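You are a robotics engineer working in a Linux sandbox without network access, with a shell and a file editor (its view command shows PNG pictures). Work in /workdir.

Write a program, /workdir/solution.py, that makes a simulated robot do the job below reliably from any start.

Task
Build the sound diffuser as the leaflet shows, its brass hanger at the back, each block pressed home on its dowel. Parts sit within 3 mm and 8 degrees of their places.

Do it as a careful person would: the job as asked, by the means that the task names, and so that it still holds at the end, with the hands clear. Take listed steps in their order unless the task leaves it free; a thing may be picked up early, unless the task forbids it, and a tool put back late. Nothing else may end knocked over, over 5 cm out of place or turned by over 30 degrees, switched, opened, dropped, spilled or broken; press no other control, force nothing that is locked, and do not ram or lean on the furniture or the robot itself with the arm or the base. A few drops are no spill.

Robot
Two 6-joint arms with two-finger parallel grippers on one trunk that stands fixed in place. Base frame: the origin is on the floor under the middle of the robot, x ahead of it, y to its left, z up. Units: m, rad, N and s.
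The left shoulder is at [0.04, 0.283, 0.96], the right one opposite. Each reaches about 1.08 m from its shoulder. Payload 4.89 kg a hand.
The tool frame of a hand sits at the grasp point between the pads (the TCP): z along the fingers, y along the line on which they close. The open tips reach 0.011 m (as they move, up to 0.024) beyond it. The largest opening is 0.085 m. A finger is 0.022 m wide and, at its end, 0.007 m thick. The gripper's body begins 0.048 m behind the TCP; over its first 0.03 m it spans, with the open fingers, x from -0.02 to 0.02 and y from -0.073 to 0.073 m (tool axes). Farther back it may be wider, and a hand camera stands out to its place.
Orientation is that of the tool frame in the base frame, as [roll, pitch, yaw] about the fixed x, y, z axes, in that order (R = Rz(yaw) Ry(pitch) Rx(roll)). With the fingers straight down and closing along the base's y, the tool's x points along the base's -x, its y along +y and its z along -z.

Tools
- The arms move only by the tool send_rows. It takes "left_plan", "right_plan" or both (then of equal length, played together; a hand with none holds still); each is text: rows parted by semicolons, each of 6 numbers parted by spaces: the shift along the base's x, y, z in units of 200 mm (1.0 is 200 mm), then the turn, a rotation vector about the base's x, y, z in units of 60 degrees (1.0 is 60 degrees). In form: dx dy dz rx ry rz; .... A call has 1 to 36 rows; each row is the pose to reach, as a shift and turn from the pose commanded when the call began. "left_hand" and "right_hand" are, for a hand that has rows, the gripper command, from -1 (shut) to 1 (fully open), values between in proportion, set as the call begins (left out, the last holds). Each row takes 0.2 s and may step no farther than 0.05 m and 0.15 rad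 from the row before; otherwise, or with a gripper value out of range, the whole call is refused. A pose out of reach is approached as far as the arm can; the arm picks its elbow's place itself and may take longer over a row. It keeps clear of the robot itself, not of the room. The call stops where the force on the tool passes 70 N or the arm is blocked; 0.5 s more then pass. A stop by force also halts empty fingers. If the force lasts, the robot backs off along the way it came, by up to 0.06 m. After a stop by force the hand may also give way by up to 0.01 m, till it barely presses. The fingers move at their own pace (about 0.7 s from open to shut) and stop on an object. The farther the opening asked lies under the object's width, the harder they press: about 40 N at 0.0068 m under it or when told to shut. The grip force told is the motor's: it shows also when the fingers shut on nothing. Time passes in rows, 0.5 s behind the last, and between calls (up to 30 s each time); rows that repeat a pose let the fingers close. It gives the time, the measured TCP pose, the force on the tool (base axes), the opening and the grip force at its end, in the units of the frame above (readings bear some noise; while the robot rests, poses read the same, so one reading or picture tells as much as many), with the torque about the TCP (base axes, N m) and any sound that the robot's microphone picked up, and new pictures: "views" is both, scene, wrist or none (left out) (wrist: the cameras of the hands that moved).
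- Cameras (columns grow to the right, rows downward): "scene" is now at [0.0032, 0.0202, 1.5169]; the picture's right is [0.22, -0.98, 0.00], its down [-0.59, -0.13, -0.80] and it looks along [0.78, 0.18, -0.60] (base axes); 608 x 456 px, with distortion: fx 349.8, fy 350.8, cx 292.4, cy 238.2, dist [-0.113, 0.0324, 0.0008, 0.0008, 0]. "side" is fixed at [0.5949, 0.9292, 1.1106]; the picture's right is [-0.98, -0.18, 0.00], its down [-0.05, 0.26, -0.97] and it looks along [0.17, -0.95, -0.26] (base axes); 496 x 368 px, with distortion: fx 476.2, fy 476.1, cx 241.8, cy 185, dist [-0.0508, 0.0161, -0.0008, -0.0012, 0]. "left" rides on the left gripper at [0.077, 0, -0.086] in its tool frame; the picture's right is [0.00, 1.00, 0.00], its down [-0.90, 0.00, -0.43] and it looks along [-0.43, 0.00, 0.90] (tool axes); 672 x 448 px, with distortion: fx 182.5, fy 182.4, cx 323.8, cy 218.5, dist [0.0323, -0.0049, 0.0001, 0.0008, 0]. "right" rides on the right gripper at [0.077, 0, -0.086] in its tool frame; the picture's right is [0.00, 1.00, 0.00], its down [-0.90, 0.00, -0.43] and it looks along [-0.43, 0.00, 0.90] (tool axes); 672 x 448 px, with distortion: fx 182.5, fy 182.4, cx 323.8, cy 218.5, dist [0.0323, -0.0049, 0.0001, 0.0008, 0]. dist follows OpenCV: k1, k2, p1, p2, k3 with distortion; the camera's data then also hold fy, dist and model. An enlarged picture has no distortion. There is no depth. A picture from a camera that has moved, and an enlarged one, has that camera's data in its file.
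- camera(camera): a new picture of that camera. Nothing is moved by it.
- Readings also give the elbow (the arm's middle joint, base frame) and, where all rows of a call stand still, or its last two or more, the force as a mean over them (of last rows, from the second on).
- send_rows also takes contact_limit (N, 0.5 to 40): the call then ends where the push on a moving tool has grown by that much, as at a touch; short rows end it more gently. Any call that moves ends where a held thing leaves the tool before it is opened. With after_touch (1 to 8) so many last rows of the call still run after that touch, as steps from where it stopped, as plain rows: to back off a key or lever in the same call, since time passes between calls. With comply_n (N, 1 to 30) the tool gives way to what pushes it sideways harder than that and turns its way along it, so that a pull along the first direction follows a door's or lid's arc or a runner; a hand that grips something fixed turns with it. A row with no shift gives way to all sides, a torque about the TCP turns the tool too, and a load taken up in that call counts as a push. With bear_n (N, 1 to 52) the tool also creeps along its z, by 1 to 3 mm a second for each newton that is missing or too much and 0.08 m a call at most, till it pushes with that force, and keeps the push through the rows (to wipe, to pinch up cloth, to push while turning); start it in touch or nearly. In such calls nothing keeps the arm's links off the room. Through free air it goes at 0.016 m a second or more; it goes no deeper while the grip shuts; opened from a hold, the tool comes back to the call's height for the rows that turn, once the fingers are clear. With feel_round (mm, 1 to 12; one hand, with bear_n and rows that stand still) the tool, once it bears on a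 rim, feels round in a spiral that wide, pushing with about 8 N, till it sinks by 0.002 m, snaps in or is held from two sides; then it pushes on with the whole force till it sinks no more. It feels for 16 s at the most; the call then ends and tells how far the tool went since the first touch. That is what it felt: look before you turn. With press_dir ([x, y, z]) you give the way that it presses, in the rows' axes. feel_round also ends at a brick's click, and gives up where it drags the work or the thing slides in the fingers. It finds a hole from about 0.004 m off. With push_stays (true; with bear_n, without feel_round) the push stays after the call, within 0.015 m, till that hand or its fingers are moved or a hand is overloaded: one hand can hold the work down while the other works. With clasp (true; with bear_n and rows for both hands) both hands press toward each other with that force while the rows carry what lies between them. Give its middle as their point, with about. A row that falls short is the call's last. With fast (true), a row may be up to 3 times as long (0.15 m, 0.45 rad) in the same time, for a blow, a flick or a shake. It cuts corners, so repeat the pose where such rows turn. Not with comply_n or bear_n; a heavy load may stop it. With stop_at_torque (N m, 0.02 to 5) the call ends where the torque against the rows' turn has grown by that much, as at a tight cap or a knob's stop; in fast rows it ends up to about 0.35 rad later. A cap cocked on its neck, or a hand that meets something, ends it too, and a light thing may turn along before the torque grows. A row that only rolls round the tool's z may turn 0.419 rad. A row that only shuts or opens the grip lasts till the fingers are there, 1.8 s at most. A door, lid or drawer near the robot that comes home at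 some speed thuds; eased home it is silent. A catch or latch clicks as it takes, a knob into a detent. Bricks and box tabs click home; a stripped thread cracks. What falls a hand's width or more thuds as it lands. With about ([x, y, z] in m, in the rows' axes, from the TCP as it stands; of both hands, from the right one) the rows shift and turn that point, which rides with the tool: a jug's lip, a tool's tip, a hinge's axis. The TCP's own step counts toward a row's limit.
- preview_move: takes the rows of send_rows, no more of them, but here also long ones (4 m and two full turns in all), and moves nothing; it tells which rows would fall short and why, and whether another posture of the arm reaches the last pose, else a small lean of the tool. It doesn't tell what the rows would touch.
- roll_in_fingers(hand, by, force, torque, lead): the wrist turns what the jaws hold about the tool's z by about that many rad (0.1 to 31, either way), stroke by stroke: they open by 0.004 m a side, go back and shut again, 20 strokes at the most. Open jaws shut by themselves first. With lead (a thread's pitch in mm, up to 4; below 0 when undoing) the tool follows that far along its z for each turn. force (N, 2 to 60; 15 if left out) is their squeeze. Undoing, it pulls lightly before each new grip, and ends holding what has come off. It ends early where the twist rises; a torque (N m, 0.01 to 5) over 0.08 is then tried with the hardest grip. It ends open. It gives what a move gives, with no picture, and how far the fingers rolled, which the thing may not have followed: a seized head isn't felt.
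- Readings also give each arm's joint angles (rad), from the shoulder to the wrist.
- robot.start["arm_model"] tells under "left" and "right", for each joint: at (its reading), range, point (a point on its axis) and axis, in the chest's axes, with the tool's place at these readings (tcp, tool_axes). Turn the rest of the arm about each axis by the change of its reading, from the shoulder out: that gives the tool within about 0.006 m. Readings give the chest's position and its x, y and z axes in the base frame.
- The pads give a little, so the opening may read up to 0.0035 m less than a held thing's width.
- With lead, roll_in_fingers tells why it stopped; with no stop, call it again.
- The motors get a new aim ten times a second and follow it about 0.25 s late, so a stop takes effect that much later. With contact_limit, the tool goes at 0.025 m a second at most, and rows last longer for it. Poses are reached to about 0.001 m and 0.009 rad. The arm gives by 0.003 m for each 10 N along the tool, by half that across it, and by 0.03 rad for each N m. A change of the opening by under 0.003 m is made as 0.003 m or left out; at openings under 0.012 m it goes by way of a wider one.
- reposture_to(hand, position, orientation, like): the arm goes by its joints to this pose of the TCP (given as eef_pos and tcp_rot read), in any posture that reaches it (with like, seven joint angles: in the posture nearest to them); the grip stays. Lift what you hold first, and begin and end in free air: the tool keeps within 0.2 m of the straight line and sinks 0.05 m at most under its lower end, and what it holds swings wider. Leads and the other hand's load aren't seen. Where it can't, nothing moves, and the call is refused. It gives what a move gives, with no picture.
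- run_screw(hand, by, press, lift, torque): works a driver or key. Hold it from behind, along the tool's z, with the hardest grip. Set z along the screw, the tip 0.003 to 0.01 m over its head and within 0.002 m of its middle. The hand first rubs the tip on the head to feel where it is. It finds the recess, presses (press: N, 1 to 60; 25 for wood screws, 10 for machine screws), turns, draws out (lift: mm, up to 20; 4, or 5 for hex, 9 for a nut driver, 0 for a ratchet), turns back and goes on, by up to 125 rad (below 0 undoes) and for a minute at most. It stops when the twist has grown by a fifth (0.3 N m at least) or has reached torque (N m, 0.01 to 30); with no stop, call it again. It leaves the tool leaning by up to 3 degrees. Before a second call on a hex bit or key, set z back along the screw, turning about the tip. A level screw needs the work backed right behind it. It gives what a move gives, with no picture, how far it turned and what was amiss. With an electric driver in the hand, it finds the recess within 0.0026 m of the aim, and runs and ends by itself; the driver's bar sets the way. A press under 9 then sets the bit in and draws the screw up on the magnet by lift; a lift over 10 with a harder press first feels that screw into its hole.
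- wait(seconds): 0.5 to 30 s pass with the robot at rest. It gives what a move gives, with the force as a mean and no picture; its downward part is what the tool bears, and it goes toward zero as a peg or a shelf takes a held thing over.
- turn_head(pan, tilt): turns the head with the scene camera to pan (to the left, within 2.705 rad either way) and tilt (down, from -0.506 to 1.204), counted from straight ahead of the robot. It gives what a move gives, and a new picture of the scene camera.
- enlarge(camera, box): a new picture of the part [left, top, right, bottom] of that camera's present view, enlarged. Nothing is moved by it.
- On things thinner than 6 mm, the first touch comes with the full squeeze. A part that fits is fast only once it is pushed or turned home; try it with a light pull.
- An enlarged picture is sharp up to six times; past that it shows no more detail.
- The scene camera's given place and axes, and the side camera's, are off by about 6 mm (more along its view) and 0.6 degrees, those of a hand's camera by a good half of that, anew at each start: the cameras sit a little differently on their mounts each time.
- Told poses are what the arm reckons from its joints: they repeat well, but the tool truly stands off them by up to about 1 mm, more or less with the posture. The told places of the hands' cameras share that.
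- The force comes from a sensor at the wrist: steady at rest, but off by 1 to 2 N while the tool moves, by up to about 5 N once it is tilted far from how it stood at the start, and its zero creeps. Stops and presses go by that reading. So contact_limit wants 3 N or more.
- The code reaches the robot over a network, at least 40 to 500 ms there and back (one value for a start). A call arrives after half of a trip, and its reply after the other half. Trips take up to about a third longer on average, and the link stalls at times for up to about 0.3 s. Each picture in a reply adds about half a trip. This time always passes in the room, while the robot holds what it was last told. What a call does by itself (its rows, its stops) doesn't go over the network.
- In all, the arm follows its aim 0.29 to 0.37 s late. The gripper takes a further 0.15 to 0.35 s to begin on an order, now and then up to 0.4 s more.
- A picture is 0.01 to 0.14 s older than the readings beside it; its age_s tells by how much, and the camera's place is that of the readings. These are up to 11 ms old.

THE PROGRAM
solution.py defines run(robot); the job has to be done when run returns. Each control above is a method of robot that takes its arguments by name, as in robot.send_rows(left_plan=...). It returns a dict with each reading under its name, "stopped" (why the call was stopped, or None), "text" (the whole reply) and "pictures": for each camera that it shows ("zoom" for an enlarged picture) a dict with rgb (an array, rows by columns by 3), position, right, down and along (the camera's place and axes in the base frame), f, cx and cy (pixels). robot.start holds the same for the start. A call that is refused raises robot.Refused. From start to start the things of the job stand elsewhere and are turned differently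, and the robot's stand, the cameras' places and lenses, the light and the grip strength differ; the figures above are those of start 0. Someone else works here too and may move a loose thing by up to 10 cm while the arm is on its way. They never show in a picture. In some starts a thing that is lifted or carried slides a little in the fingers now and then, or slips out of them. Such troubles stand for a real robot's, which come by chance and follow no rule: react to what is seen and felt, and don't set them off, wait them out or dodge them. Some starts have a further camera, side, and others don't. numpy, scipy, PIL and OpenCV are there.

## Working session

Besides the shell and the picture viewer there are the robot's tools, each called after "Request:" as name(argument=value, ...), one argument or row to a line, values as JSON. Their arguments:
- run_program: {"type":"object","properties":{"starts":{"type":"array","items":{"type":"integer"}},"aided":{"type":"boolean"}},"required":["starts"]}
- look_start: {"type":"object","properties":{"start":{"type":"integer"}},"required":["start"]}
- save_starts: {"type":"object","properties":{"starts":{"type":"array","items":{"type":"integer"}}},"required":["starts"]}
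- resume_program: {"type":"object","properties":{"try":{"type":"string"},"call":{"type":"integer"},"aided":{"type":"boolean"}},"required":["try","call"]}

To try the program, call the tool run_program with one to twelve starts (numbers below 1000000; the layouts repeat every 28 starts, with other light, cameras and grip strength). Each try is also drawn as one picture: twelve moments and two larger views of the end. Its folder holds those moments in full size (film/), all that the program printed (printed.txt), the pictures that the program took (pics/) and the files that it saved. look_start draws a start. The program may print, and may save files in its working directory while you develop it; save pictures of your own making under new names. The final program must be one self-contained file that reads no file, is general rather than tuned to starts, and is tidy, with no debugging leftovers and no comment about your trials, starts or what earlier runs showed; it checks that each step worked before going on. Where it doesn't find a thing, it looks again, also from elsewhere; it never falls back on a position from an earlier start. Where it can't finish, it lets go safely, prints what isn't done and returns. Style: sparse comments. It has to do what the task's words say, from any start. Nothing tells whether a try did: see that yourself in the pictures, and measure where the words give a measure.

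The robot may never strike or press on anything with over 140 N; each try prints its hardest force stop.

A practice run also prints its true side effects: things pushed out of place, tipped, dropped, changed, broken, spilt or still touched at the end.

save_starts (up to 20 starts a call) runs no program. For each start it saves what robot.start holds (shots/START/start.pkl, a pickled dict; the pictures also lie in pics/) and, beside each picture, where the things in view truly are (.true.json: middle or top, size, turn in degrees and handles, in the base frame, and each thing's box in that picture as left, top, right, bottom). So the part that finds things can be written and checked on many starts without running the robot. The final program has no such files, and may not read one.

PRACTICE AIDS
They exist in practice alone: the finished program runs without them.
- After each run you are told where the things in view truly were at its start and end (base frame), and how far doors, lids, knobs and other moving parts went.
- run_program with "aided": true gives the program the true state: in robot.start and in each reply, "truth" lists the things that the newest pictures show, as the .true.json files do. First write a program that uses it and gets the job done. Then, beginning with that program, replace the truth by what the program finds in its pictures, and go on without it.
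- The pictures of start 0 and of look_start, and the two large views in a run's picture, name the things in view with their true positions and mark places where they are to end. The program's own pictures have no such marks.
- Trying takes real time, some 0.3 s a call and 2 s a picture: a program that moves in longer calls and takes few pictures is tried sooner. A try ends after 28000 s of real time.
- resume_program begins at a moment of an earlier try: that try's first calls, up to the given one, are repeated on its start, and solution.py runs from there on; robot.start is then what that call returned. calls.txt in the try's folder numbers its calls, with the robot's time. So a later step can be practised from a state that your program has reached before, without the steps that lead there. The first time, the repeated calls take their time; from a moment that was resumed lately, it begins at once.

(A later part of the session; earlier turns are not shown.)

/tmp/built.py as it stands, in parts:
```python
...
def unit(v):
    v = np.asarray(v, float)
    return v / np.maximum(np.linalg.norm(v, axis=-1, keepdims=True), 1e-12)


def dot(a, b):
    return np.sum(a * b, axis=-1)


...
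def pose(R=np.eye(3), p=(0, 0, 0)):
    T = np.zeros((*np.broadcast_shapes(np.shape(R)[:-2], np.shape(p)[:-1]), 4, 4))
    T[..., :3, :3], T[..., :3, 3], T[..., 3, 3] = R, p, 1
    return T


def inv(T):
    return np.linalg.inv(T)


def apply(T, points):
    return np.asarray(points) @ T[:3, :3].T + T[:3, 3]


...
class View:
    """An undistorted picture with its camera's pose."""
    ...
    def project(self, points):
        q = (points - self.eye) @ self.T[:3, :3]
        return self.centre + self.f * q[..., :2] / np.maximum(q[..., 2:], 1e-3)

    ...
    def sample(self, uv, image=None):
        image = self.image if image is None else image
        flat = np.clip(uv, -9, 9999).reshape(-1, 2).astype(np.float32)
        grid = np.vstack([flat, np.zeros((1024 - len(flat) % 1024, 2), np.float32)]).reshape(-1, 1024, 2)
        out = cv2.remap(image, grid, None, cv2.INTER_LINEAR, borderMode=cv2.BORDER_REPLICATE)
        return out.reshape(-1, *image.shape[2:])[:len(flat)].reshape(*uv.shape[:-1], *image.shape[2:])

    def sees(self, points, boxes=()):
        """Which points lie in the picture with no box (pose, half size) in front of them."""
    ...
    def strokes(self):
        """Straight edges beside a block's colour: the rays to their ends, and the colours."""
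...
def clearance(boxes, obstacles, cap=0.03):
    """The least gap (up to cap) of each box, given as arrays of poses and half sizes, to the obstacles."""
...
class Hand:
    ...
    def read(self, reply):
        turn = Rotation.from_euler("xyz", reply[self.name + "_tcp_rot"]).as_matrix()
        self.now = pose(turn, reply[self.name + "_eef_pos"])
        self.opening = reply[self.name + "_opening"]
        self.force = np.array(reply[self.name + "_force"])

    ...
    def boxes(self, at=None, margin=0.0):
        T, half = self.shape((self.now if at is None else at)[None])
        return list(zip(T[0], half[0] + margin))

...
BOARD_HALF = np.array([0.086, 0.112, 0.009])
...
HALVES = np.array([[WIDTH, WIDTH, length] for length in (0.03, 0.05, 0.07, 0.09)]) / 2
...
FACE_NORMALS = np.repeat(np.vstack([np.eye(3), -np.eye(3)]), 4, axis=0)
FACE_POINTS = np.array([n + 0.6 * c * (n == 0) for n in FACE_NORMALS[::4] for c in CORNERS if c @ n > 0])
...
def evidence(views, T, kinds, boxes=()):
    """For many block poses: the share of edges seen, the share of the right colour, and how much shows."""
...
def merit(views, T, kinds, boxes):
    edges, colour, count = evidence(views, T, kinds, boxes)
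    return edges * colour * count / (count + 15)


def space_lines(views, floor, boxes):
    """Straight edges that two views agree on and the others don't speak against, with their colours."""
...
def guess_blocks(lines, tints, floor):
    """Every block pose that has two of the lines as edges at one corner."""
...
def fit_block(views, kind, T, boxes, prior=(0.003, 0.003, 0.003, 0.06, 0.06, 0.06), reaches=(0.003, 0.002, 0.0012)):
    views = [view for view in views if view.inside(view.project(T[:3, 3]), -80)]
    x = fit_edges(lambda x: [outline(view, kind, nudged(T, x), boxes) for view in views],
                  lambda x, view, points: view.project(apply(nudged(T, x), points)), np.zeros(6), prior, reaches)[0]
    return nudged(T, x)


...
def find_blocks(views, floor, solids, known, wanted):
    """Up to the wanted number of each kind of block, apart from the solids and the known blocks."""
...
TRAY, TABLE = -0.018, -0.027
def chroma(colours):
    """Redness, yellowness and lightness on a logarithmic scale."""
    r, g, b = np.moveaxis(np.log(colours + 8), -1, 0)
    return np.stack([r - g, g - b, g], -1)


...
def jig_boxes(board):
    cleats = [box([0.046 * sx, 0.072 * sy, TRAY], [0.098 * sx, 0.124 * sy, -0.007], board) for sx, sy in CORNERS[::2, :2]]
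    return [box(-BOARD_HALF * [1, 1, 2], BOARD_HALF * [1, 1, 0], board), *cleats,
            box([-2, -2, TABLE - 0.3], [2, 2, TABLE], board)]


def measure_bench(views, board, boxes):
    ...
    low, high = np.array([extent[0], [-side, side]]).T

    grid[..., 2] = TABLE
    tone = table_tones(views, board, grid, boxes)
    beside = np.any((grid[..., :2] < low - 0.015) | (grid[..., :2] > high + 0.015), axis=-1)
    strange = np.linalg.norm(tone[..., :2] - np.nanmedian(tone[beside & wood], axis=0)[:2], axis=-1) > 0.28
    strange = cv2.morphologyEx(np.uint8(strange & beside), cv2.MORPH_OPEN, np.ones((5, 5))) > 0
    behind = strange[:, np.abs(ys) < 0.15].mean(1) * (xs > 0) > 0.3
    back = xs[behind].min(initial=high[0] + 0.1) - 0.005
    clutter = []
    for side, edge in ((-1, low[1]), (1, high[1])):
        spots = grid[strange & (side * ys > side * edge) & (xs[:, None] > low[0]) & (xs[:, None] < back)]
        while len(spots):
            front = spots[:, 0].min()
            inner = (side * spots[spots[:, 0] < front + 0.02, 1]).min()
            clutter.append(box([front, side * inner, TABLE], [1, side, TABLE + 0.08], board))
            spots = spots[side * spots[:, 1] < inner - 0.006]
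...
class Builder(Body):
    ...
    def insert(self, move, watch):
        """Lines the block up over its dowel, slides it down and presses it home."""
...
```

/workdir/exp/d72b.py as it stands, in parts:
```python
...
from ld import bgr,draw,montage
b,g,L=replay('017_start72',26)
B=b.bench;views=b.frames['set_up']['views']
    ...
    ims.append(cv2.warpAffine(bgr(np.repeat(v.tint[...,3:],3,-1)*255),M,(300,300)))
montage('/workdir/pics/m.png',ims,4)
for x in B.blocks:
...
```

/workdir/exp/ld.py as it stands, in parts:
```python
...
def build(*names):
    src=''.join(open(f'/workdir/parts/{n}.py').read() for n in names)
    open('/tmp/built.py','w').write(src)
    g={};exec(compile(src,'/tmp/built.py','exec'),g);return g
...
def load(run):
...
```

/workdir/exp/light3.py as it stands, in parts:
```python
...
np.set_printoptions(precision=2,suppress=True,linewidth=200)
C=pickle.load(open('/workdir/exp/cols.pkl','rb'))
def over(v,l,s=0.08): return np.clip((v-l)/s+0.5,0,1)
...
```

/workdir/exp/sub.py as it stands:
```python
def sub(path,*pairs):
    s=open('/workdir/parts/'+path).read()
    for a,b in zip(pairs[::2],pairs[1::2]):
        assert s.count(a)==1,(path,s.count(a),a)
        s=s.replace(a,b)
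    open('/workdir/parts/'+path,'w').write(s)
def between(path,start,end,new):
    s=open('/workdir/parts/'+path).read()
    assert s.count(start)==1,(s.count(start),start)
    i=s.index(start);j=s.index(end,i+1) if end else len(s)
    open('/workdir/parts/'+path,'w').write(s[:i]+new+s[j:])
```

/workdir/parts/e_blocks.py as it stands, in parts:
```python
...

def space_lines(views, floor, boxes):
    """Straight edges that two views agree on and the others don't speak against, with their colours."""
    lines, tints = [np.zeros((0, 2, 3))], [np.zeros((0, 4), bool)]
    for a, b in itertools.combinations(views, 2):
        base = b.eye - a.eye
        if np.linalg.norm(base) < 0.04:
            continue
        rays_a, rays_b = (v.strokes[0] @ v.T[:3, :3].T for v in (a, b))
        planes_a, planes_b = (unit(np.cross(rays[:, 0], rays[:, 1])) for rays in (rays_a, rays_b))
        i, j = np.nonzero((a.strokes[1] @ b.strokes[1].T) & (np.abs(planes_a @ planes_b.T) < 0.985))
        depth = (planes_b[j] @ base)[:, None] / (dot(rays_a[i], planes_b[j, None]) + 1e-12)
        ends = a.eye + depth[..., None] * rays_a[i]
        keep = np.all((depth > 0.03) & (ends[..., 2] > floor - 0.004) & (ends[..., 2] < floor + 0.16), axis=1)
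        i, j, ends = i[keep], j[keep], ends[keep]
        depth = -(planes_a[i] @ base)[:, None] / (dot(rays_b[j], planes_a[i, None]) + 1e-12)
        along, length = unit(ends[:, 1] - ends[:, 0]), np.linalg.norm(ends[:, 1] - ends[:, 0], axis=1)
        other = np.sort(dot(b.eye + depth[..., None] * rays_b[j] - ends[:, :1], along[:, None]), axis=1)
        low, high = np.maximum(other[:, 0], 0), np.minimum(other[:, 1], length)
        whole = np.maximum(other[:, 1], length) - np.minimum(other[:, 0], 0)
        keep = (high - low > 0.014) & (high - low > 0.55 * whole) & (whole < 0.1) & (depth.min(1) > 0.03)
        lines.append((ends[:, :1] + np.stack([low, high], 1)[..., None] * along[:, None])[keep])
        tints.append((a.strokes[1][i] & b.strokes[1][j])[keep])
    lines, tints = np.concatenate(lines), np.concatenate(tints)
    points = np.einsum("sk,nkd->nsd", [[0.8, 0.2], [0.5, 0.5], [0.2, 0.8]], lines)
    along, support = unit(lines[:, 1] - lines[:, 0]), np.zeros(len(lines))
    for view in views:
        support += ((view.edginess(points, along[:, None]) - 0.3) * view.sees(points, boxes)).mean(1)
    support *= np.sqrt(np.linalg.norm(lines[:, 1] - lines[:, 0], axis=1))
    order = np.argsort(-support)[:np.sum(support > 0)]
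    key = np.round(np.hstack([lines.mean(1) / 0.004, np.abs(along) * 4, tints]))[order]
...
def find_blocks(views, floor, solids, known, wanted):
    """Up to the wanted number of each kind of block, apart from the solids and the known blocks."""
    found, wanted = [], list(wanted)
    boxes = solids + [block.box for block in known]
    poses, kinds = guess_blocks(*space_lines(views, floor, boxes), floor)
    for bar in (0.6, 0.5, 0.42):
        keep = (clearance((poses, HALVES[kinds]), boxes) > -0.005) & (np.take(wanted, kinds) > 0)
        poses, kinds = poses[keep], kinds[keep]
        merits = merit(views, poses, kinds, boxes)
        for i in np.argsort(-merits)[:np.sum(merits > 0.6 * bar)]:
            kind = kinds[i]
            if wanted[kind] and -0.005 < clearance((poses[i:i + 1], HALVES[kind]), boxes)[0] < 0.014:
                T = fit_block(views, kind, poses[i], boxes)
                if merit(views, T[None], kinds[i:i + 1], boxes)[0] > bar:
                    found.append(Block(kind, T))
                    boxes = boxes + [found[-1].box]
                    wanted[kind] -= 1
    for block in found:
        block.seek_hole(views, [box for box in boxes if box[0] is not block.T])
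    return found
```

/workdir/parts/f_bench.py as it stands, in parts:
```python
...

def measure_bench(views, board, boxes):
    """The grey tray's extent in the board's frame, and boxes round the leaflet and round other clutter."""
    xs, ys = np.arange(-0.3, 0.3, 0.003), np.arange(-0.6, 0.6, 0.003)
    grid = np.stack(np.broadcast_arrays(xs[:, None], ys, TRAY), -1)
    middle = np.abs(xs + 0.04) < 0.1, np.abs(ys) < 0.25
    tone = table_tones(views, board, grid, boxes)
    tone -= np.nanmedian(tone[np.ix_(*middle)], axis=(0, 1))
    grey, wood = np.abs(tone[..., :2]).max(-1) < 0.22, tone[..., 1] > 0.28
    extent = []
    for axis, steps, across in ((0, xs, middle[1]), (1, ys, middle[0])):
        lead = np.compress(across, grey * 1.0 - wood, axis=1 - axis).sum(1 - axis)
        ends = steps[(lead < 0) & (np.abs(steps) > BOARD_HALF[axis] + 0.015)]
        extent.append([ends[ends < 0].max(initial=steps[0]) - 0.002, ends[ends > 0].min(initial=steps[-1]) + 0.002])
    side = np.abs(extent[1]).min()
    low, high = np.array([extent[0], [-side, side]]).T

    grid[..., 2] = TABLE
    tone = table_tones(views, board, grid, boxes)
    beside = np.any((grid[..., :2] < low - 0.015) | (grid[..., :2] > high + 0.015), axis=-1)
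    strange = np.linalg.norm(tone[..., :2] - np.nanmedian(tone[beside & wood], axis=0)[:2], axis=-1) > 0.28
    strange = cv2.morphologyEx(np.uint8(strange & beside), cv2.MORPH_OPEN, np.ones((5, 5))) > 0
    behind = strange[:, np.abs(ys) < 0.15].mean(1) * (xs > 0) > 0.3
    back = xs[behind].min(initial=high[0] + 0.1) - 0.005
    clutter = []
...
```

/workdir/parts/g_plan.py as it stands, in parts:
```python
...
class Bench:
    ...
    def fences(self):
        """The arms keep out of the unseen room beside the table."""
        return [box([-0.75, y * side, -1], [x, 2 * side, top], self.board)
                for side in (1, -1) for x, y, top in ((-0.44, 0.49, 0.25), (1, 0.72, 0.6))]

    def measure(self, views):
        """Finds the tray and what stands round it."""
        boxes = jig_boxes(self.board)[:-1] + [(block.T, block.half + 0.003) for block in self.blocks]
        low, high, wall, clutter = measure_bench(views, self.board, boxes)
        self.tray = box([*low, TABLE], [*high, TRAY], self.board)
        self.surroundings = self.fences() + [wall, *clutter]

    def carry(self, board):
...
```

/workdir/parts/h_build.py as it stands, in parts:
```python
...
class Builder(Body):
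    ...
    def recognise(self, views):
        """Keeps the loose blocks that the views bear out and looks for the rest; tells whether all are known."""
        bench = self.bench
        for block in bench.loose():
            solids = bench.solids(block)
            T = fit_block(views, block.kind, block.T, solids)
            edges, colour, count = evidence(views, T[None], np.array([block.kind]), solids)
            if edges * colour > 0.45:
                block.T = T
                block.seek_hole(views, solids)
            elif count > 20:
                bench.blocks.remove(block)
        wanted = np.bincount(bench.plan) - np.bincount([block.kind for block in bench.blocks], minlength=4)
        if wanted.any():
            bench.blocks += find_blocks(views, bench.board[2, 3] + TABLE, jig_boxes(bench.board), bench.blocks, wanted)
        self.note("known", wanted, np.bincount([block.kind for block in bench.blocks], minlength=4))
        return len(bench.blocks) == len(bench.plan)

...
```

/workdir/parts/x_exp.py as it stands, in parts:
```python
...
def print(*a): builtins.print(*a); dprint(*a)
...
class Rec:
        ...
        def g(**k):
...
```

```bash
cd /workdir && cat > exp/vw.py <<'E'
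import sys;sys.path.insert(0,'/workdir/exp')
from ld import *
def loadviews():
    D=pickle.load(open('/workdir/exp/views.pkl','rb'))
    D['017_start72']['blocks'].append((3,np.array([[0.013,-0.4729,0.881,0.9702],[-0.0119,0.881,0.473,-0.0981],[-0.9998,-0.0166,0.0058,0.7727],[0,0,0,1]])))
    return D
def mk(d,gain=None):
    V=[]
    for v in d['views']:
        w=View.__new__(View);w.__dict__.update(v);w.image=v['image'].astype(np.float32)
        if gain is not None: w.image=np.clip(w.image*gain[v['hand']],0,255).astype(np.float32)
        V.append(w)
    return V
E
cat > exp/cols2.py <<'E'
from vw import *
D=loadviews();rows=[];bg=[]
xs,ys=np.arange(-0.22,0.14,0.012),np.arange(-0.5,0.5,0.012)
for r,(run,d) in enumerate(D.items()):
    V=mk(d);B=d['board'];boxes=[(T,HALVES[k]) for k,T in d['blocks']]
    grid=np.stack(np.broadcast_arrays(xs[:,None],ys,TRAY),-1).reshape(-1,3);on=(np.abs(grid[:,1])<.33)&(grid[:,0]>-.165)&(grid[:,0]<.09);off=(np.abs(grid[:,1])>.36)|(grid[:,0]<-.19)|(grid[:,0]>.115)
    for v in V:
        c=[None,'left','right'].index(v.hand);im=cv2.GaussianBlur(v.image,(0,0),1)
        P=apply(B,grid);ok=v.sees(P,jig_boxes(B)[:-1]+[(T,h+.003) for T,h in boxes])
        for k,m in((4,on),(5,off)):
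            if (ok&m).any(): t=chroma(v.sample(v.project(P[ok&m]),im));rows.append(np.column_stack([np.tile([r,c,k,-1],(len(t),1)),t]))
        for i,(k,T) in enumerate(d['blocks']):
            P=apply(T,FACE_POINTS*HALVES[k]);N=FACE_NORMALS@T[:3,:3].T
            ok=(dot(N,unit(v.eye-P))>0.2)&v.sees(P,jig_boxes(B)+boxes[:i]+boxes[i+1:])
            if ok.any(): t=chroma(v.sample(v.project(P[ok]),im));rows.append(np.column_stack([np.tile([r,c,k,i],(len(t),1)),t]))
A=np.concatenate(rows);pickle.dump((list(D),A),open('/workdir/exp/cols.pkl','wb'))
for r,run in enumerate(D):
    if r>19: print(run,*[np.median(A[(A[:,0]==r)&(A[:,1]==c)&(A[:,2]==4),4:],0).round(2) for c in range(3)],'brown',np.percentile(A[(A[:,0]==r)&(A[:,2]==3),4:],[10,90],axis=0).T.ravel().round(2))
r=list(D).index('017_start72');print(np.percentile(A[(A[:,0]==r)&(A[:,3]==19),4:],[10,50,90],axis=0))
col=[(0,0,255),(80,200,255),(200,200,0),(40,80,140),(160,160,160),(0,255,0)]
im=np.full((900,1200,3),255,np.uint8)
rng=np.random.default_rng(0)
for k in(5,4,1,0,2,3):
    S=A[A[:,2]==k];S=S[rng.permutation(len(S))[:6000]]
    for p in S:
        for o,(u,v) in(((0,0),((p[4]+.3)*330,450-(p[5]+.3)*330)),((600,0),((p[4]+.3)*330,450-(p[6]-2.3)*130)),((0,450),((p[5]+.3)*330,450-(p[6]-2.3)*130)),((600,450),((p[4]-p[5]+.6)*330,450-(p[6]-2.3)*130))):
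            if 0<u<600 and 0<v<450: cv2.circle(im,(int(u+o[0]),int(v+o[1])),1,col[k] if not(p[0]==r and k==3) else (0,0,0),-1)
for o,z in(((0,0),.3),((600,0),.3),((0,450),.3),((600,450),.6)):
    for t in np.arange(-.2,1.3,.2): cv2.putText(im,f'{t:.1f}',(int(o[0]+(t+z)*330)-10,o[1]+445),0,.4,(0,0,0))
for t in np.arange(-.2,1,.2): cv2.putText(im,f'{t:.1f}',(0,int(450-(t+.3)*330)),0,.4,(0,0,0))
for o in((600,0),(0,450),(600,450)):
    for t in np.arange(2.5,5.6,.5): cv2.putText(im,f'{t:.1f}',(o[0],int(o[1]+450-(t-2.3)*130)),0,.4,(0,0,0))
cv2.imwrite('/workdir/pics/m.png',im)
E
cd exp && OMP_NUM_THREADS=1 python cols2.py
```

```text
015_start68 [0.09 0.02 4.15] [0.13 0.06 4.16] [0.12 0.02 4.  ] brown [0.3  0.5  0.07 0.4  2.84 3.98]
015_start75 [0.11 0.03 4.07] [0.1  0.02 4.16] [0.11 0.04 3.92] brown [0.28 0.52 0.1  0.44 2.74 4.02]
015_start77 [ 0.1  -0.05  4.3 ] [ 0.07 -0.09  4.22] [ 0.08 -0.05  4.05] brown [0.32 0.5  0.06 0.32 2.74 3.81]
017_start57 [ 0.05 -0.02  4.13] [ 0.05 -0.03  4.15] [ 0.02 -0.04  4.12] brown [ 0.14  0.36 -0.06  0.25  2.93  4.27]
017_start58 [0.08 0.01 4.12] [0.13 0.02 4.12] [ 0.07 -0.01  4.09] brown [0.26 0.48 0.07 0.37 2.7  3.91]
017_start59 [0.1  0.05 4.1 ] [0.11 0.04 4.2 ] [0.08 0.05 4.06] brown [0.24 0.47 0.08 0.37 3.08 4.31]
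017_start60 [0.06 0.02 4.19] [ 0.09 -0.03  4.29] [0.1  0.05 4.04] brown [ 0.25  0.47 -0.02  0.39  2.87  4.07]
017_start62 [0.05 0.04 3.98] [0.09 0.01 4.02] [0.07 0.01 3.97] brown [ 0.22  0.46 -0.01  0.37  2.78  4.16]
017_start63 [0.09 0.01 4.14] [0.07 0.   4.27] [ 0.05 -0.02  4.09] brown [0.29 0.49 0.14 0.37 2.93 3.9 ]
017_start64 [0.07 0.02 4.01] [ 0.05 -0.01  4.11] [0.04 0.02 3.93] brown [0.22 0.42 0.01 0.36 2.92 4.2 ]
017_start72 [0.06 0.04 4.05] [0.08 0.03 4.29] [0.09 0.1  3.98] brown [0.23 0.48 0.08 0.45 2.86 4.17]
[[0.2519 0.2234 2.8476]
 [0.3919 0.3659 3.2053]
 [0.5119 0.5951 3.5572]]
```

View /workdir/pics/m.png

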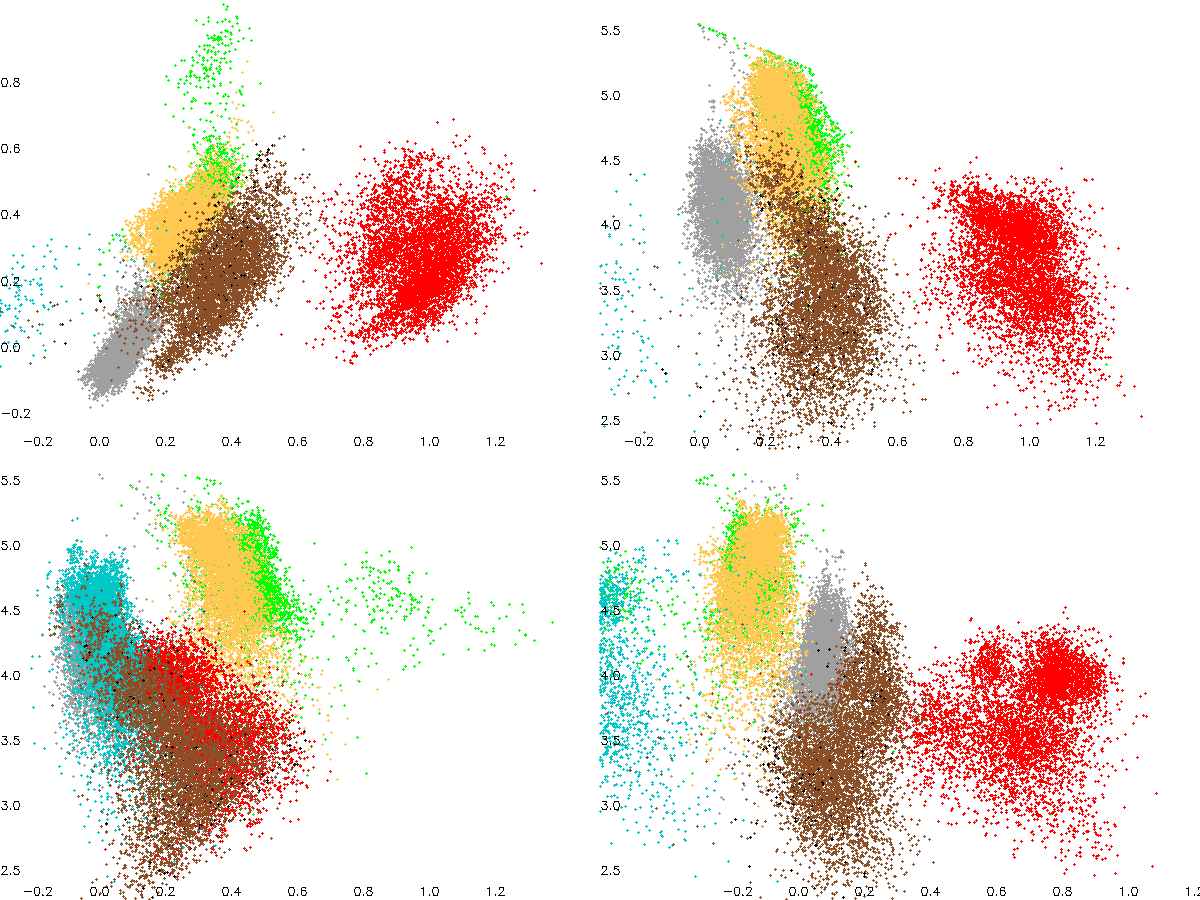

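```bash
cd /workdir && cat > exp/light3.py <<'E'
import pickle,numpy as np
np.set_printoptions(precision=2,suppress=True,linewidth=200)
runs,A=pickle.load(open('/workdir/exp/cols.pkl','rb'))
def over(v,l,s=0.08): return np.clip((v-l)/s+0.5,0,1)
def old(red,yellow,g):
    return np.stack([over(red, 0.66, 0.15),over(red, 0.07) * over(0.5, red) * over(yellow, 0.14) * over(yellow, red - 0.06),over(-0.25, red, 0.15),over(red, 0.13) * over(0.72, red, 0.15) * over(red, yellow - 0.02) * over(4.9, g, 0.3)], -1)
def new(red,yellow,g):
    return np.stack([over(red, 0.66, 0.15),over(red, 0.04) * over(0.55, red) * over(yellow, 0.14) * over(yellow, red - 0.08)*over(g,3.4,0.4),over(-0.25, red, 0.15),over(red, np.minimum(0.13,0.13+0.2*(g-3.4))) * over(0.72, red, 0.15) * over(red-yellow, 0.25*(g-4.3)) * over(4.9, g, 0.3)], -1)
key=(A[:,0]*3+A[:,1])*20+A[:,3];blk=A[:,2]<4
for f in(old,new):
    t=f(*A[:,4:].T);print(f.__name__);print(np.array([t[A[:,2]==k].mean(0) for k in range(6)]))
    for dr,dy,dl in((0,0,0),(.06,0,0),(-.06,0,0),(0,.06,0),(0,-.06,0),(.06,.06,0),(-.06,-.06,0),(.06,-.06,0),(-.06,.06,0),(0,0,.3),(0,0,-.3)):
        t=f(*(A[:,4:]+[dr,dy,dl]).T);o=[]
        for k in range(4):
            m=A[:,2]==k;u,i,c=np.unique(key[m],return_inverse=True,return_counts=True);mean=(np.bincount(i,t[m,k])/c)[c>10]
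            o.append(np.percentile(mean,[0,1,5]))
        print((dr,dy,dl),*o)
E
python exp/light3.py
```

```text
old
[[0.99 0.   0.   0.02]
 [0.   1.   0.   0.02]
 [0.   0.   0.99 0.  ]
 [0.   0.2  0.   0.93]
 [0.   0.05 0.   0.14]
 [0.   1.   0.   0.01]]
(0, 0, 0) [0.84 0.91 0.96] [0.9  0.94 0.98] [0.69 0.84 0.92] [0.49 0.58 0.71]
(0.06, 0, 0) [0.92 0.95 1.  ] [0.68 0.8  0.91] [0.67 0.8  0.9 ] [0.75 0.84 0.87]
(-0.06, 0, 0) [0.69 0.81 0.9 ] [0.58 0.61 0.86] [0.76 0.87 0.95] [0.17 0.21 0.43]
(0, 0.06, 0) [0.84 0.91 0.96] [0.9  0.95 0.98] [0.69 0.84 0.92] [0.17 0.23 0.44]
(0, -0.06, 0) [0.84 0.91 0.96] [0.68 0.85 0.92] [0.69 0.84 0.92] [0.67 0.75 0.86]
(0.06, 0.06, 0) [0.92 0.95 1.  ] [0.73 0.91 0.98] [0.67 0.8  0.9 ] [0.49 0.58 0.71]
(-0.06, -0.06, 0) [0.69 0.81 0.9 ] [0.48 0.61 0.85] [0.76 0.87 0.95] [0.31 0.46 0.63]
(0.06, -0.06, 0) [0.92 0.95 1.  ] [0.2  0.35 0.52] [0.67 0.8  0.9 ] [0.86 0.88 0.92]
(-0.06, 0.06, 0) [0.69 0.81 0.9 ] [0.58 0.61 0.86] [0.76 0.87 0.95] [0.   0.05 0.22]
(0, 0, 0.3) [0.84 0.91 0.96] [0.9  0.94 0.98] [0.69 0.84 0.92] [0.38 0.53 0.67]
(0, 0, -0.3) [0.84 0.91 0.96] [0.9  0.94 0.98] [0.69 0.84 0.92] [0.49 0.58 0.71]
new
[[0.99 0.   0.   0.02]
 [0.   1.   0.   0.03]
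 [0.   0.   0.99 0.  ]
 [0.   0.1  0.   0.99]
 [0.   0.04 0.   0.15]
 [0.   1.   0.   0.  ]]
(0, 0, 0) [0.84 0.91 0.96] [0.89 0.94 0.98] [0.69 0.84 0.92] [0.74 0.87 0.92]
(0.06, 0, 0) [0.92 0.95 1.  ] [0.77 0.91 0.96] [0.67 0.8  0.9 ] [0.89 0.91 0.94]
(-0.06, 0, 0) [0.69 0.81 0.9 ] [0.78 0.8  0.92] [0.76 0.87 0.95] [0.43 0.57 0.77]
(0, 0.06, 0) [0.84 0.91 0.96] [0.89 0.94 0.98] [0.69 0.84 0.92] [0.74 0.82 0.92]
(0, -0.06, 0) [0.84 0.91 0.96] [0.77 0.89 0.95] [0.69 0.84 0.92] [0.74 0.87 0.92]
(0.06, 0.06, 0) [0.92 0.95 1.  ] [0.88 0.94 0.98] [0.67 0.8  0.9 ] [0.89 0.91 0.94]
(-0.06, -0.06, 0) [0.69 0.81 0.9 ] [0.68 0.79 0.92] [0.76 0.87 0.95] [0.44 0.57 0.77]
(0.06, -0.06, 0) [0.92 0.95 1.  ] [0.39 0.51 0.73] [0.67 0.8  0.9 ] [0.89 0.91 0.94]
(-0.06, 0.06, 0) [0.69 0.81 0.9 ] [0.78 0.8  0.92] [0.76 0.87 0.95] [0.35 0.54 0.74]
(0, 0, 0.3) [0.84 0.91 0.96] [0.96 0.97 1.  ] [0.69 0.84 0.92] [0.55 0.65 0.86]
(0, 0, -0.3) [0.84 0.91 0.96] [0.69 0.82 0.93] [0.69 0.84 0.92] [0.75 0.87 0.94]
```

```bash
cd /workdir && python - <<'E'
import sys;sys.path.insert(0,'exp')
from sub import *
sub('b_view.py','''        return np.stack([over(red, 0.66, 0.15),
                         over(red, 0.07) * over(0.5, red) * over(yellow, 0.14) * over(yellow, red - 0.06),
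                         over(-0.25, red, 0.15),
                         over(red, 0.13) * over(0.72, red, 0.15) * over(red, yellow - 0.02) * over(4.9, g, 0.3)], -1)
''','''        natural = over(red, 0.04) * over(0.55, red) * over(yellow, np.maximum(0.14, red - 0.08)) * over(g, 3.4, 0.4)
        brown = (over(red, np.minimum(0.13, 0.2 * g - 0.55)) * over(0.72, red, 0.15)
                 * over(red - yellow, 0.25 * (g - 4.3)) * over(4.9, g, 0.3))
        return np.stack([over(red, 0.66, 0.15), natural, over(-0.25, red, 0.15), brown], -1)
''')
sub('f_bench.py','''    extent = []
    for axis, steps, across in ((0, xs, middle[1]), (1, ys, middle[0])):
        lead = np.compress(across, grey * 1.0 - wood, axis=1 - axis).sum(1 - axis)
        ends = steps[(lead < 0) & (np.abs(steps) > BOARD_HALF[axis] + 0.015)]
        extent.append([ends[ends < 0].max(initial=steps[0]) - 0.002, ends[ends > 0].min(initial=steps[-1]) + 0.002])
    side = np.abs(extent[1]).min()
    low, high = np.array([extent[0], [-side, side]]).T
''','''    lead = grey * 1.0 - wood
    along, across = lead[:, middle[1]].mean(1), lead[middle[0]].mean(0)
    side = tray_end(ys, (across + across[::-1]) / 2, BOARD_HALF[1])
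    low = np.array([-tray_end(xs, along[::-1], BOARD_HALF[0]), -side])
    high = np.array([tray_end(xs, along, BOARD_HALF[0]), side])
''','''def measure_bench(views, board, boxes):''','''def tray_end(steps, lead, start):
    """Where, beyond the start, grey gives way to a lasting stretch of wood."""
    total = np.cumsum(lead[steps > start])
    fallen = np.maximum.accumulate(total) - total > 8
    return steps[steps > start][total[:np.r_[fallen, True].argmax()].argmax()] + 0.005


def measure_bench(views, board, boxes):''','xs, ys = np.arange(-0.3, 0.3, 0.003), np.arange(-0.6, 0.6, 0.003)','xs, ys = np.linspace(-0.3, 0.3, 201), np.linspace(-0.6, 0.6, 401)')
E
cat > exp/tray.py <<'E'
from vw import *
D=loadviews()
for run,d in D.items():
    V=[v for v in mk(d) if not v.hand];B=d['board'];s=run
    for blocks in([],d['blocks']):
        lo,hi,wall,cl=measure_bench(V,B,jig_boxes(B)[:-1]+[(T,HALVES[k]+.003) for k,T in blocks])
        s+=f" {np.r_[lo[0],hi].round(3)} {(inv(B)@wall[0])[0,3]-wall[1][0]:.3f} n{len(cl)}"
    print(s,clearance((np.array([T for k,T in blocks]),HALVES[[k for k,T in blocks]]),cl).min().round(3))
E
cd exp; OMP_NUM_THREADS=1 python tray.py 2>&1 | grep -v Warn
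```

```text
013_start29 [-0.179  0.101  0.344] 0.154 n3 [-0.179  0.101  0.344] 0.154 n4 0.03
013_start30 [-0.179  0.101  0.344] 0.154 n2 [-0.179  0.101  0.344] 0.154 n4 0.03
013_start31 [-0.182  0.233  0.374] 0.328 n2 [-0.182  0.233  0.344] 0.328 n4 0.03
013_start34 [-0.179  0.101  0.344] 0.154 n4 [-0.179  0.101  0.344] 0.154 n3 0.03
013_start35 [-0.179  0.101  0.344] 0.154 n3 [-0.179  0.098  0.344] 0.154 n3 0.03
013_start37 [-0.179  0.098  0.347] 0.154 n2 [-0.179  0.098  0.347] 0.154 n4 0.03
013_start38 [-0.179  0.221  0.347] 0.316 n3 [-0.179  0.098  0.347] 0.154 n4 0.03
013_start39 [-0.182  0.206  0.347] 0.301 n4 [-0.182  0.101  0.347] 0.154 n4 0.03
013_start40 [-0.182  0.257  0.344] 0.352 n2 [-0.182  0.257  0.347] 0.352 n4 0.03
013_start42 [-0.179  0.098  0.344] 0.154 n4 [-0.179  0.098  0.344] 0.154 n4 0.03
013_start43 [-0.179  0.101  0.347] 0.160 n5 [-0.179  0.098  0.344] 0.160 n3 0.03
013_start44 [-0.179  0.098  0.344] 0.160 n2 [-0.179  0.101  0.344] 0.160 n3 0.03
014_start45 [-0.179  0.101  0.347] 0.154 n3 [-0.179  0.101  0.344] 0.154 n3 0.03
014_start47 [-0.182  0.101  0.344] 0.154 n2 [-0.182  0.23   0.344] 0.325 n3 0.03
014_start48 [-0.179  0.101  0.344] 0.154 n3 [-0.179  0.101  0.344] 0.154 n3 0.03
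014_start49 [-0.179  0.101  0.344] 0.154 n2 [-0.179  0.101  0.344] 0.154 n3 0.03
014_start51 [-0.179  0.101  0.347] 0.154 n2 [-0.179  0.101  0.344] 0.154 n3 0.03
014_start52 [-0.179  0.098  0.344] 0.154 n3 [-0.179  0.098  0.344] 0.154 n3 0.03
014_start54 [-0.179  0.101  0.347] 0.160 n2 [-0.179  0.098  0.344] 0.160 n4 0.03
014_start55 [-0.179  0.101  0.347] 0.160 n2 [-0.179  0.101  0.344] 0.160 n4 0.03
015_start68 [-0.179  0.101  0.347] 0.154 n3 [-0.179  0.101  0.347] 0.154 n3 0.03
015_start75 [-0.182  0.101  0.347] 0.157 n2 [-0.182  0.101  0.347] 0.157 n3 0.03
015_start77 [-0.179  0.101  0.344] 0.154 n2 [-0.179  0.101  0.344] 0.154 n3 0.03
017_start57 [-0.179  0.23   0.359] 0.325 n2 [-0.182  0.23   0.35 ] 0.325 n4 0.03
017_start58 [-0.179  0.101  0.347] 0.154 n2 [-0.179  0.101  0.344] 0.154 n4 0.03
017_start59 [-0.182  0.23   0.347] 0.325 n2 [-0.182  0.098  0.344] 0.160 n3 0.03
017_start60 [-0.182  0.248  0.347] 0.343 n3 [-0.182  0.101  0.347] 0.154 n4 0.03
017_start62 [-0.182  0.242  0.347] 0.337 n4 [-0.182  0.242  0.347] 0.337 n4 0.03
017_start63 [-0.179  0.098  0.275] 0.157 n3 [-0.179  0.098  0.344] 0.157 n3 0.03
017_start64 [-0.182  0.278  0.344] 0.373 n2 [-0.182  0.101  0.344] 0.160 n3 0.03
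017_start72 [-0.182  0.254  0.347] 0.349 n2 [-0.182  0.254  0.344] 0.349 n4 0.03
```

```bash
cd /workdir/exp && cat > false.py <<'E'
from vw import *
D=loadviews()
for run,d in list(D.items())[int(sys.argv[1])::2]:
    V=mk(d);B=d['board'];t=time.process_time();floor=B[2,3]+TABLE
    found=find_blocks(V,floor,jig_boxes(B),[],[5]*4)
    err=[min(np.linalg.norm(T[:3,3]-x.place) for k,T in d['blocks'] if k==x.kind) for x in found]
    bx=jig_boxes(B)+[x.box for x in found]
    m=sorted(merit(V,x.T[None],np.array([x.kind]),[b for b in bx if b[0] is not x.T])[0] for x in found)
    poses,kinds=guess_blocks(*space_lines(V,floor,bx),floor);keep=clearance((poses,HALVES[kinds]),bx)>-0.005;poses,kinds=poses[keep],kinds[keep]
    ms=merit(V,poses,kinds,bx);o=np.argsort(-ms)[:8]
    f=[(merit(V,fit_block(V,kinds[i],poses[i],bx)[None],kinds[i:i+1],bx)[0].round(2),kinds[i]) for i in o if clearance((poses[i:i+1],HALVES[kinds[i]]),bx)[0]<0.014]
    print(run,len(found),'err',round(max(err),4),'lowest',np.round(m[:2],2),'false',np.array(max(f,default=(0,0))),round(time.process_time()-t),flush=True)
E
(OMP_NUM_THREADS=1 python false.py 0 > /tmp/f0.txt 2>&1 & OMP_NUM_THREADS=1 python false.py 1 > /tmp/f1.txt 2>&1; wait); sort /tmp/f0.txt /tmp/f1.txt | grep -v Warn
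```

```text
013_start29 20 err 0.0001 lowest [0.6  0.64] false [0.27 1.  ] 7
013_start30 20 err 0.0028 lowest [0.47 0.55] false [0.37 1.  ] 8
013_start31 20 err 0.0 lowest [0.64 0.68] false [0.29 1.  ] 8
013_start34 20 err 0.0001 lowest [0.63 0.66] false [0.28 1.  ] 7
013_start35 20 err 0.0013 lowest [0.66 0.67] false [0.37 1.  ] 7
013_start37 20 err 0.0026 lowest [0.59 0.62] false [0.23 1.  ] 7
013_start38 20 err 0.0013 lowest [0.56 0.61] false [0.27 1.  ] 7
013_start39 20 err 0.0002 lowest [0.63 0.65] false [0.3 1. ] 7
013_start40 20 err 0.0003 lowest [0.68 0.68] false [0.27 1.  ] 7
013_start42 20 err 0.0018 lowest [0.66 0.67] false [0.24 3.  ] 8
013_start43 20 err 0.0025 lowest [0.64 0.65] false [0.26 1.  ] 8
013_start44 20 err 0.0002 lowest [0.66 0.67] false [0.27 1.  ] 7
014_start45 19 err 0.0015 lowest [0.58 0.65] false [0.25 1.  ] 7
014_start47 20 err 0.0003 lowest [0.67 0.68] false [0.29 1.  ] 7
014_start48 20 err 0.0002 lowest [0.64 0.64] false [0.26 0.  ] 6
014_start49 20 err 0.0023 lowest [0.69 0.7 ] false [0.26 1.  ] 7
014_start51 20 err 0.0001 lowest [0.61 0.68] false [0.35 1.  ] 6
014_start52 20 err 0.0008 lowest [0.53 0.6 ] false [0.35 1.  ] 7
014_start54 20 err 0.001 lowest [0.54 0.66] false [0.24 3.  ] 6
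014_start55 20 err 0.0001 lowest [0.62 0.66] false [0.35 1.  ] 6
015_start68 20 err 0.0011 lowest [0.63 0.67] false [0.27 1.  ] 7
015_start75 20 err 0.0013 lowest [0.69 0.71] false [0.27 1.  ] 7
015_start77 20 err 0.0 lowest [0.66 0.68] false [0.28 1.  ] 7
017_start57 20 err 0.0002 lowest [0.63 0.67] false [0.26 1.  ] 6
017_start58 20 err 0.0004 lowest [0.57 0.6 ] false [0.31 1.  ] 7
017_start59 20 err 0.0017 lowest [0.62 0.69] false [0.26 3.  ] 7
017_start60 19 err 0.0017 lowest [0.65 0.67] false [0.65 0.  ] 7
017_start62 20 err 0.0008 lowest [0.62 0.66] false [0.26 1.  ] 8
017_start63 20 err 0.0003 lowest [0.63 0.64] false [0.32 1.  ] 7
017_start64 20 err 0.0005 lowest [0.66 0.66] false [0.24 1.  ] 7
017_start72 19 err 0.0013 lowest [0.62 0.66] false [0.28 1.  ] 7
```

```bash
cd /workdir && python - <<'E'
import sys;sys.path.insert(0,'exp')
from sub import *
sub('f_bench.py','''def tray_end(steps, lead, start):
    """Where, beyond the start, grey gives way to a lasting stretch of wood."""
    total = np.cumsum(lead[steps > start])
    fallen = np.maximum.accumulate(total) - total > 8
''','''def tray_end(steps, lead, start, stretch):
    """Where, beyond the start, grey gives way to such a stretch of wood."""
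    total = np.cumsum(lead[steps > start]) * (steps[1] - steps[0])
    fallen = np.maximum.accumulate(total) - total > stretch
''','''    side = tray_end(ys, (across + across[::-1]) / 2, BOARD_HALF[1])
    low = np.array([-tray_end(xs, along[::-1], BOARD_HALF[0]), -side])
    high = np.array([tray_end(xs, along, BOARD_HALF[0]), side])
''','''    side = tray_end(ys, (across + across[::-1]) / 2, BOARD_HALF[1], 0.03)
    low = np.array([-tray_end(xs, along[::-1], BOARD_HALF[0], 0.015), -side])
    high = np.array([tray_end(xs, along, BOARD_HALF[0], 0.003), side])
''')
E
cd exp; OMP_NUM_THREADS=1 python tray.py 2>&1 | grep -v Warn | awk '{print $2,$3,$4,$5,$7,$8,$9,$10}' | sort | uniq -c
cat > miss.py <<'E'
from vw import *
D=loadviews()
for run in ('014_start45','017_start60','017_start72'):
    d=D[run];V=mk(d);B=d['board'];floor=B[2,3]+TABLE
    found=find_blocks(V,floor,jig_boxes(B),[],[5]*4)
    for k,T in d['blocks']:
        if min(np.linalg.norm(T[:3,3]-x.place) for x in found)>.01:
            bx=jig_boxes(B)+[x.box for x in found]
            print(run,'missing',k,T[:3,3],T[:3,2],evidence(V,T[None],np.array([k]),bx),'clear',clearance((T[None],HALVES[k]),bx))
            for boxes in(jig_boxes(B),bx):
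                lines,tints=space_lines(V,floor,boxes);poses,kinds=guess_blocks(lines,tints,floor)
                near=(np.linalg.norm(poses[:,:3,3]-T[:3,3],axis=1)<0.008)&(kinds==k)
                ln=clearance((pose(p=lines.mean(1)),np.full(3,.0005)),[(T,HALVES[k])])<0.003
                print('  lines',len(lines),ln.sum(),'poses',len(poses),near.sum(),np.sort(merit(V,poses[near],kinds[near],boxes))[::-1][:4],clearance((poses[near],HALVES[k]),bx)[:6])
E
OMP_NUM_THREADS=1 python miss.py
```

```text
      1 [-0.179 0.098 0.275] 0.157 [-0.179 0.098 0.344] 0.157
      2 [-0.179 0.098 0.344] 0.154 [-0.179 0.098 0.344] 0.154
      1 [-0.179 0.098 0.344] 0.160 [-0.179 0.101 0.344] 0.160
      1 [-0.179 0.098 0.347] 0.154 [-0.179 0.098 0.347] 0.154
      1 [-0.179 0.101 0.344] 0.154 [-0.179 0.098 0.344] 0.154
      6 [-0.179 0.101 0.344] 0.154 [-0.179 0.101 0.344] 0.154
      1 [-0.179 0.101 0.347] 0.154 [-0.179 0.098 0.347] 0.154
      3 [-0.179 0.101 0.347] 0.154 [-0.179 0.101 0.344] 0.154
      1 [-0.179 0.101 0.347] 0.154 [-0.179 0.101 0.347] 0.154
      2 [-0.179 0.101 0.347] 0.160 [-0.179 0.098 0.344] 0.160
      1 [-0.179 0.101 0.347] 0.160 [-0.179 0.101 0.344] 0.160
      1 [-0.179 0.107 0.359] 0.172 [-0.182 0.101 0.35 ]
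      1 [-0.182 0.098 0.347] 0.160 [-0.182 0.113 0.344] 0.175
      1 [-0.182 0.101 0.344] 0.154 [-0.182 0.098 0.347] 0.154
      1 [-0.182 0.101 0.344] 0.154 [-0.182 0.101 0.344] 0.154
      1 [-0.182 0.101 0.344] 0.160 [-0.182 0.101 0.344] 0.160
      2 [-0.182 0.101 0.347] 0.154 [-0.182 0.101 0.347] 0.154
      1 [-0.182 0.101 0.347] 0.157 [-0.182 0.101 0.347] 0.157
      1 [-0.182 0.101 0.347] 0.160 [-0.182 0.098 0.344] 0.160
      1 [-0.182 0.101 0.347] 0.172 [-0.182 0.101 0.347] 0.172
      1 [-0.182 0.101 0.374] 0.160 [-0.182 0.101 0.344] 0.178
014_start45 missing 0 [0.8057 0.5099 0.7599] [-0.0076 -0.0134  0.9999] (array([0.8661]), array([0.9333]), array([39.])) clear [-0.0004]
  lines 2500 2 poses 6134 0 [] []
  lines 2500 2 poses 5989 0 [] []
017_start60 missing 0 [0.7215 0.4774 0.7606] [-0.0111 -0.0539  0.9985] (array([0.7776]), array([0.9655]), array([64.])) clear [-0.0004]
  lines 2500 4 poses 5883 0 [] []
  lines 2500 5 poses 5800 1 [0.6288] [0.]
017_start72 missing 0 [0.7031 0.4092 0.7601] [-0.0027  0.0075  1.    ] (array([0.7862]), array([0.9667]), array([68.])) clear [0.0003]
  lines 2500 3 poses 7595 0 [] []
  lines 2500 3 poses 6940 0 [] []
```

```bash
cd /workdir && python - <<'E'
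import sys;sys.path.insert(0,'exp')
from sub import *
sub('f_bench.py','initial=high[0] + 0.1) - 0.005','initial=high[0] + 0.06) - 0.005')
E
cd exp; cat > miss2.py <<'E'
from vw import *
import ld
src=open('/tmp/built.py').read().replace('[:2500]','');g={};exec(src,g)
D=loadviews()
for run,P in (('014_start45',[0.8057,0.5099,0.7599]),('017_start60',[0.7215,0.4774,0.7606]),('017_start72',[0.7031,0.4092,0.7601])):
    d=D[run];V=mk(d);B=d['board'];floor=B[2,3]+TABLE
    k,T=min(d['blocks'],key=lambda b:np.linalg.norm(b[1][:3,3]-P))
    lines,tints=g['space_lines'](V,floor,jig_boxes(B))
    ln=clearance((pose(p=lines.mean(1)),np.full(3,.0005)),[(T,HALVES[k])])<0.003
    print(run,len(lines),tints.sum(0),'ranks',np.nonzero(ln)[0],'rank among reds',np.nonzero(ln[tints[:,0]])[0],[int(v.sees(T[None,:3,3])[0]) for v in V])
E
OMP_NUM_THREADS=1 python miss2.py
```

```text
014_start45 3799 [ 341 2272  632  915] ranks [1775 1873] rank among reds [148 158] [0, 0, 1, 0, 0, 1, 0, 0, 0, 0, 0, 0, 0]
017_start60 3747 [ 341 2184  703  882] ranks [1767 2192 2215 2277 2500 2725 2775 2792 2937 2954] rank among reds [168 210 212 218 239 256 262 263 278 279] [0, 0, 1, 0, 0, 1, 0, 0, 0, 1, 0, 0, 0]
017_start72 4953 [ 466 2943  870 1143] ranks [1188 1850 2363 2889 3193 3222 3386 3514 3600 3859 4317 4462] rank among reds [102 166 213 276 301 303 314 325 334 363 415 428] [0, 0, 1, 0, 0, 1, 0, 0, 0, 1, 0, 0, 0]
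```

```bash
cd /workdir && python - <<'E'
import sys;sys.path.insert(0,'exp')
from sub import *
sub('e_blocks.py','''def space_lines(views, floor, boxes):
    """Straight edges that two views agree on and the others don't speak against, with their colours."""''','''def space_lines(views, floor, boxes, kinds):
    """Straight edges in the colours of these kinds that two views agree on and the others don't speak against."""''',
'np.nonzero((a.strokes[1] @ b.strokes[1].T) &','np.nonzero(((a.strokes[1] & kinds) @ b.strokes[1].T) &',
'tints.append((a.strokes[1][i] & b.strokes[1][j])[keep])','tints.append((a.strokes[1][i] & b.strokes[1][j] & kinds)[keep])',
'guess_blocks(*space_lines(views, floor, boxes), floor)','guess_blocks(*space_lines(views, floor, boxes, np.greater(wanted, 0)), floor)')
sub('h_build.py','''        wanted = np.bincount(bench.plan) - np.bincount([block.kind for block in bench.blocks], minlength=4)
        if wanted.any():
            bench.blocks += find_blocks(views, bench.board[2, 3] + TABLE, jig_boxes(bench.board), bench.blocks, wanted)
''','''        for _ in range(2):
            wanted = np.bincount(bench.plan) - np.bincount([block.kind for block in bench.blocks], minlength=4)
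            if wanted.any():
                bench.blocks += find_blocks(views, bench.board[2, 3] + TABLE, jig_boxes(bench.board), bench.blocks, wanted)
''')
sub('g_plan.py','''        self.surroundings = self.fences() + [wall, *clutter]
''','''        blocks = [block.box for block in self.blocks]
        self.surroundings = self.fences() + [wall, *(part for part in clutter if clearance(part, blocks) > 0)]
''')
E
cd exp; cat > false.py <<'E'
from vw import *
D=loadviews();rng=np.random.default_rng(int(sys.argv[1]))
for run,d in list(D.items())[int(sys.argv[1])::2]:
    s=run
    for cast in(0,1):
        light=rng.uniform(-.06,.06)*np.array([1,0,-1])
        gain={c:np.exp(light+rng.uniform(-.03,.03,3)+rng.uniform(-.2,.2)) for c in(None,'left','right')} if cast else None
        V=mk(d,gain);B=d['board'];t=time.process_time();floor=B[2,3]+TABLE;found=[];n=[]
        for _ in range(2):
            w=5-np.bincount([x.kind for x in found],minlength=4)
            if w.any(): found+=find_blocks(V,floor,jig_boxes(B),found,w);n.append(len(found))
        err=[min(np.linalg.norm(T[:3,3]-x.place) for k,T in d['blocks'] if k==x.kind) for x in found]
        s+=f" | {n} err {max(err):.4f} {time.process_time()-t:.0f}s"
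    print(s,flush=True)
E
(OMP_NUM_THREADS=1 python false.py 0 > /tmp/f0.txt 2>&1 & OMP_NUM_THREADS=1 python false.py 1 > /tmp/f1.txt 2>&1; wait); sort /tmp/f0.txt /tmp/f1.txt | grep -v Warn
```

```text
013_start29 | [20] err 0.0001 5s | [20] err 0.0011 4s
013_start30 | [20] err 0.0028 6s | [19, 19] err 0.0028 6s
013_start31 | [20] err 0.0000 4s | [20] err 0.0001 5s
013_start34 | [20] err 0.0001 5s | [20] err 0.0004 5s
013_start35 | [20] err 0.0013 4s | [20] err 0.0014 4s
013_start37 | [20] err 0.0026 5s | [20] err 0.0026 5s
013_start38 | [20] err 0.0013 5s | [19, 19] err 0.0016 6s
013_start39 | [20] err 0.0002 5s | [20] err 0.0003 5s
013_start40 | [20] err 0.0003 5s | [20] err 0.0004 5s
013_start42 | [20] err 0.0018 5s | [20] err 0.0019 5s
013_start43 | [20] err 0.0025 5s | [20] err 0.0020 5s
013_start44 | [20] err 0.0002 5s | [20] err 0.0002 5s
014_start45 | [19, 19] err 0.0015 5s | [20] err 0.0016 4s
014_start47 | [20] err 0.0003 4s | [20] err 0.0002 4s
014_start48 | [20] err 0.0002 3s | [20] err 0.0007 4s
014_start49 | [20] err 0.0023 4s | [20] err 0.0023 4s
014_start51 | [20] err 0.0001 4s | [20] err 0.0000 4s
014_start52 | [20] err 0.0008 4s | [20] err 0.0014 5s
014_start54 | [20] err 0.0010 5s | [20] err 0.0015 5s
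014_start55 | [20] err 0.0001 4s | [20] err 0.0003 5s
015_start68 | [20] err 0.0011 5s | [20] err 0.0013 4s
015_start75 | [20] err 0.0013 5s | [20] err 0.0011 4s
015_start77 | [20] err 0.0000 4s | [20] err 0.0001 4s
017_start57 | [20] err 0.0002 4s | [20] err 0.0002 4s
017_start58 | [20] err 0.0004 5s | [20] err 0.0029 5s
017_start59 | [20] err 0.0017 5s | [20] err 0.0013 5s
017_start60 | [19, 20] err 0.0017 4s | [19, 19] err 0.0017 5s
017_start62 | [20] err 0.0008 5s | [20] err 0.0010 6s
017_start63 | [20] err 0.0003 5s | [20] err 0.0026 5s
017_start64 | [20] err 0.0005 5s | [20] err 0.0004 4s
017_start72 | [19, 20] err 0.0013 5s | [19, 20] err 0.0026 5s
```

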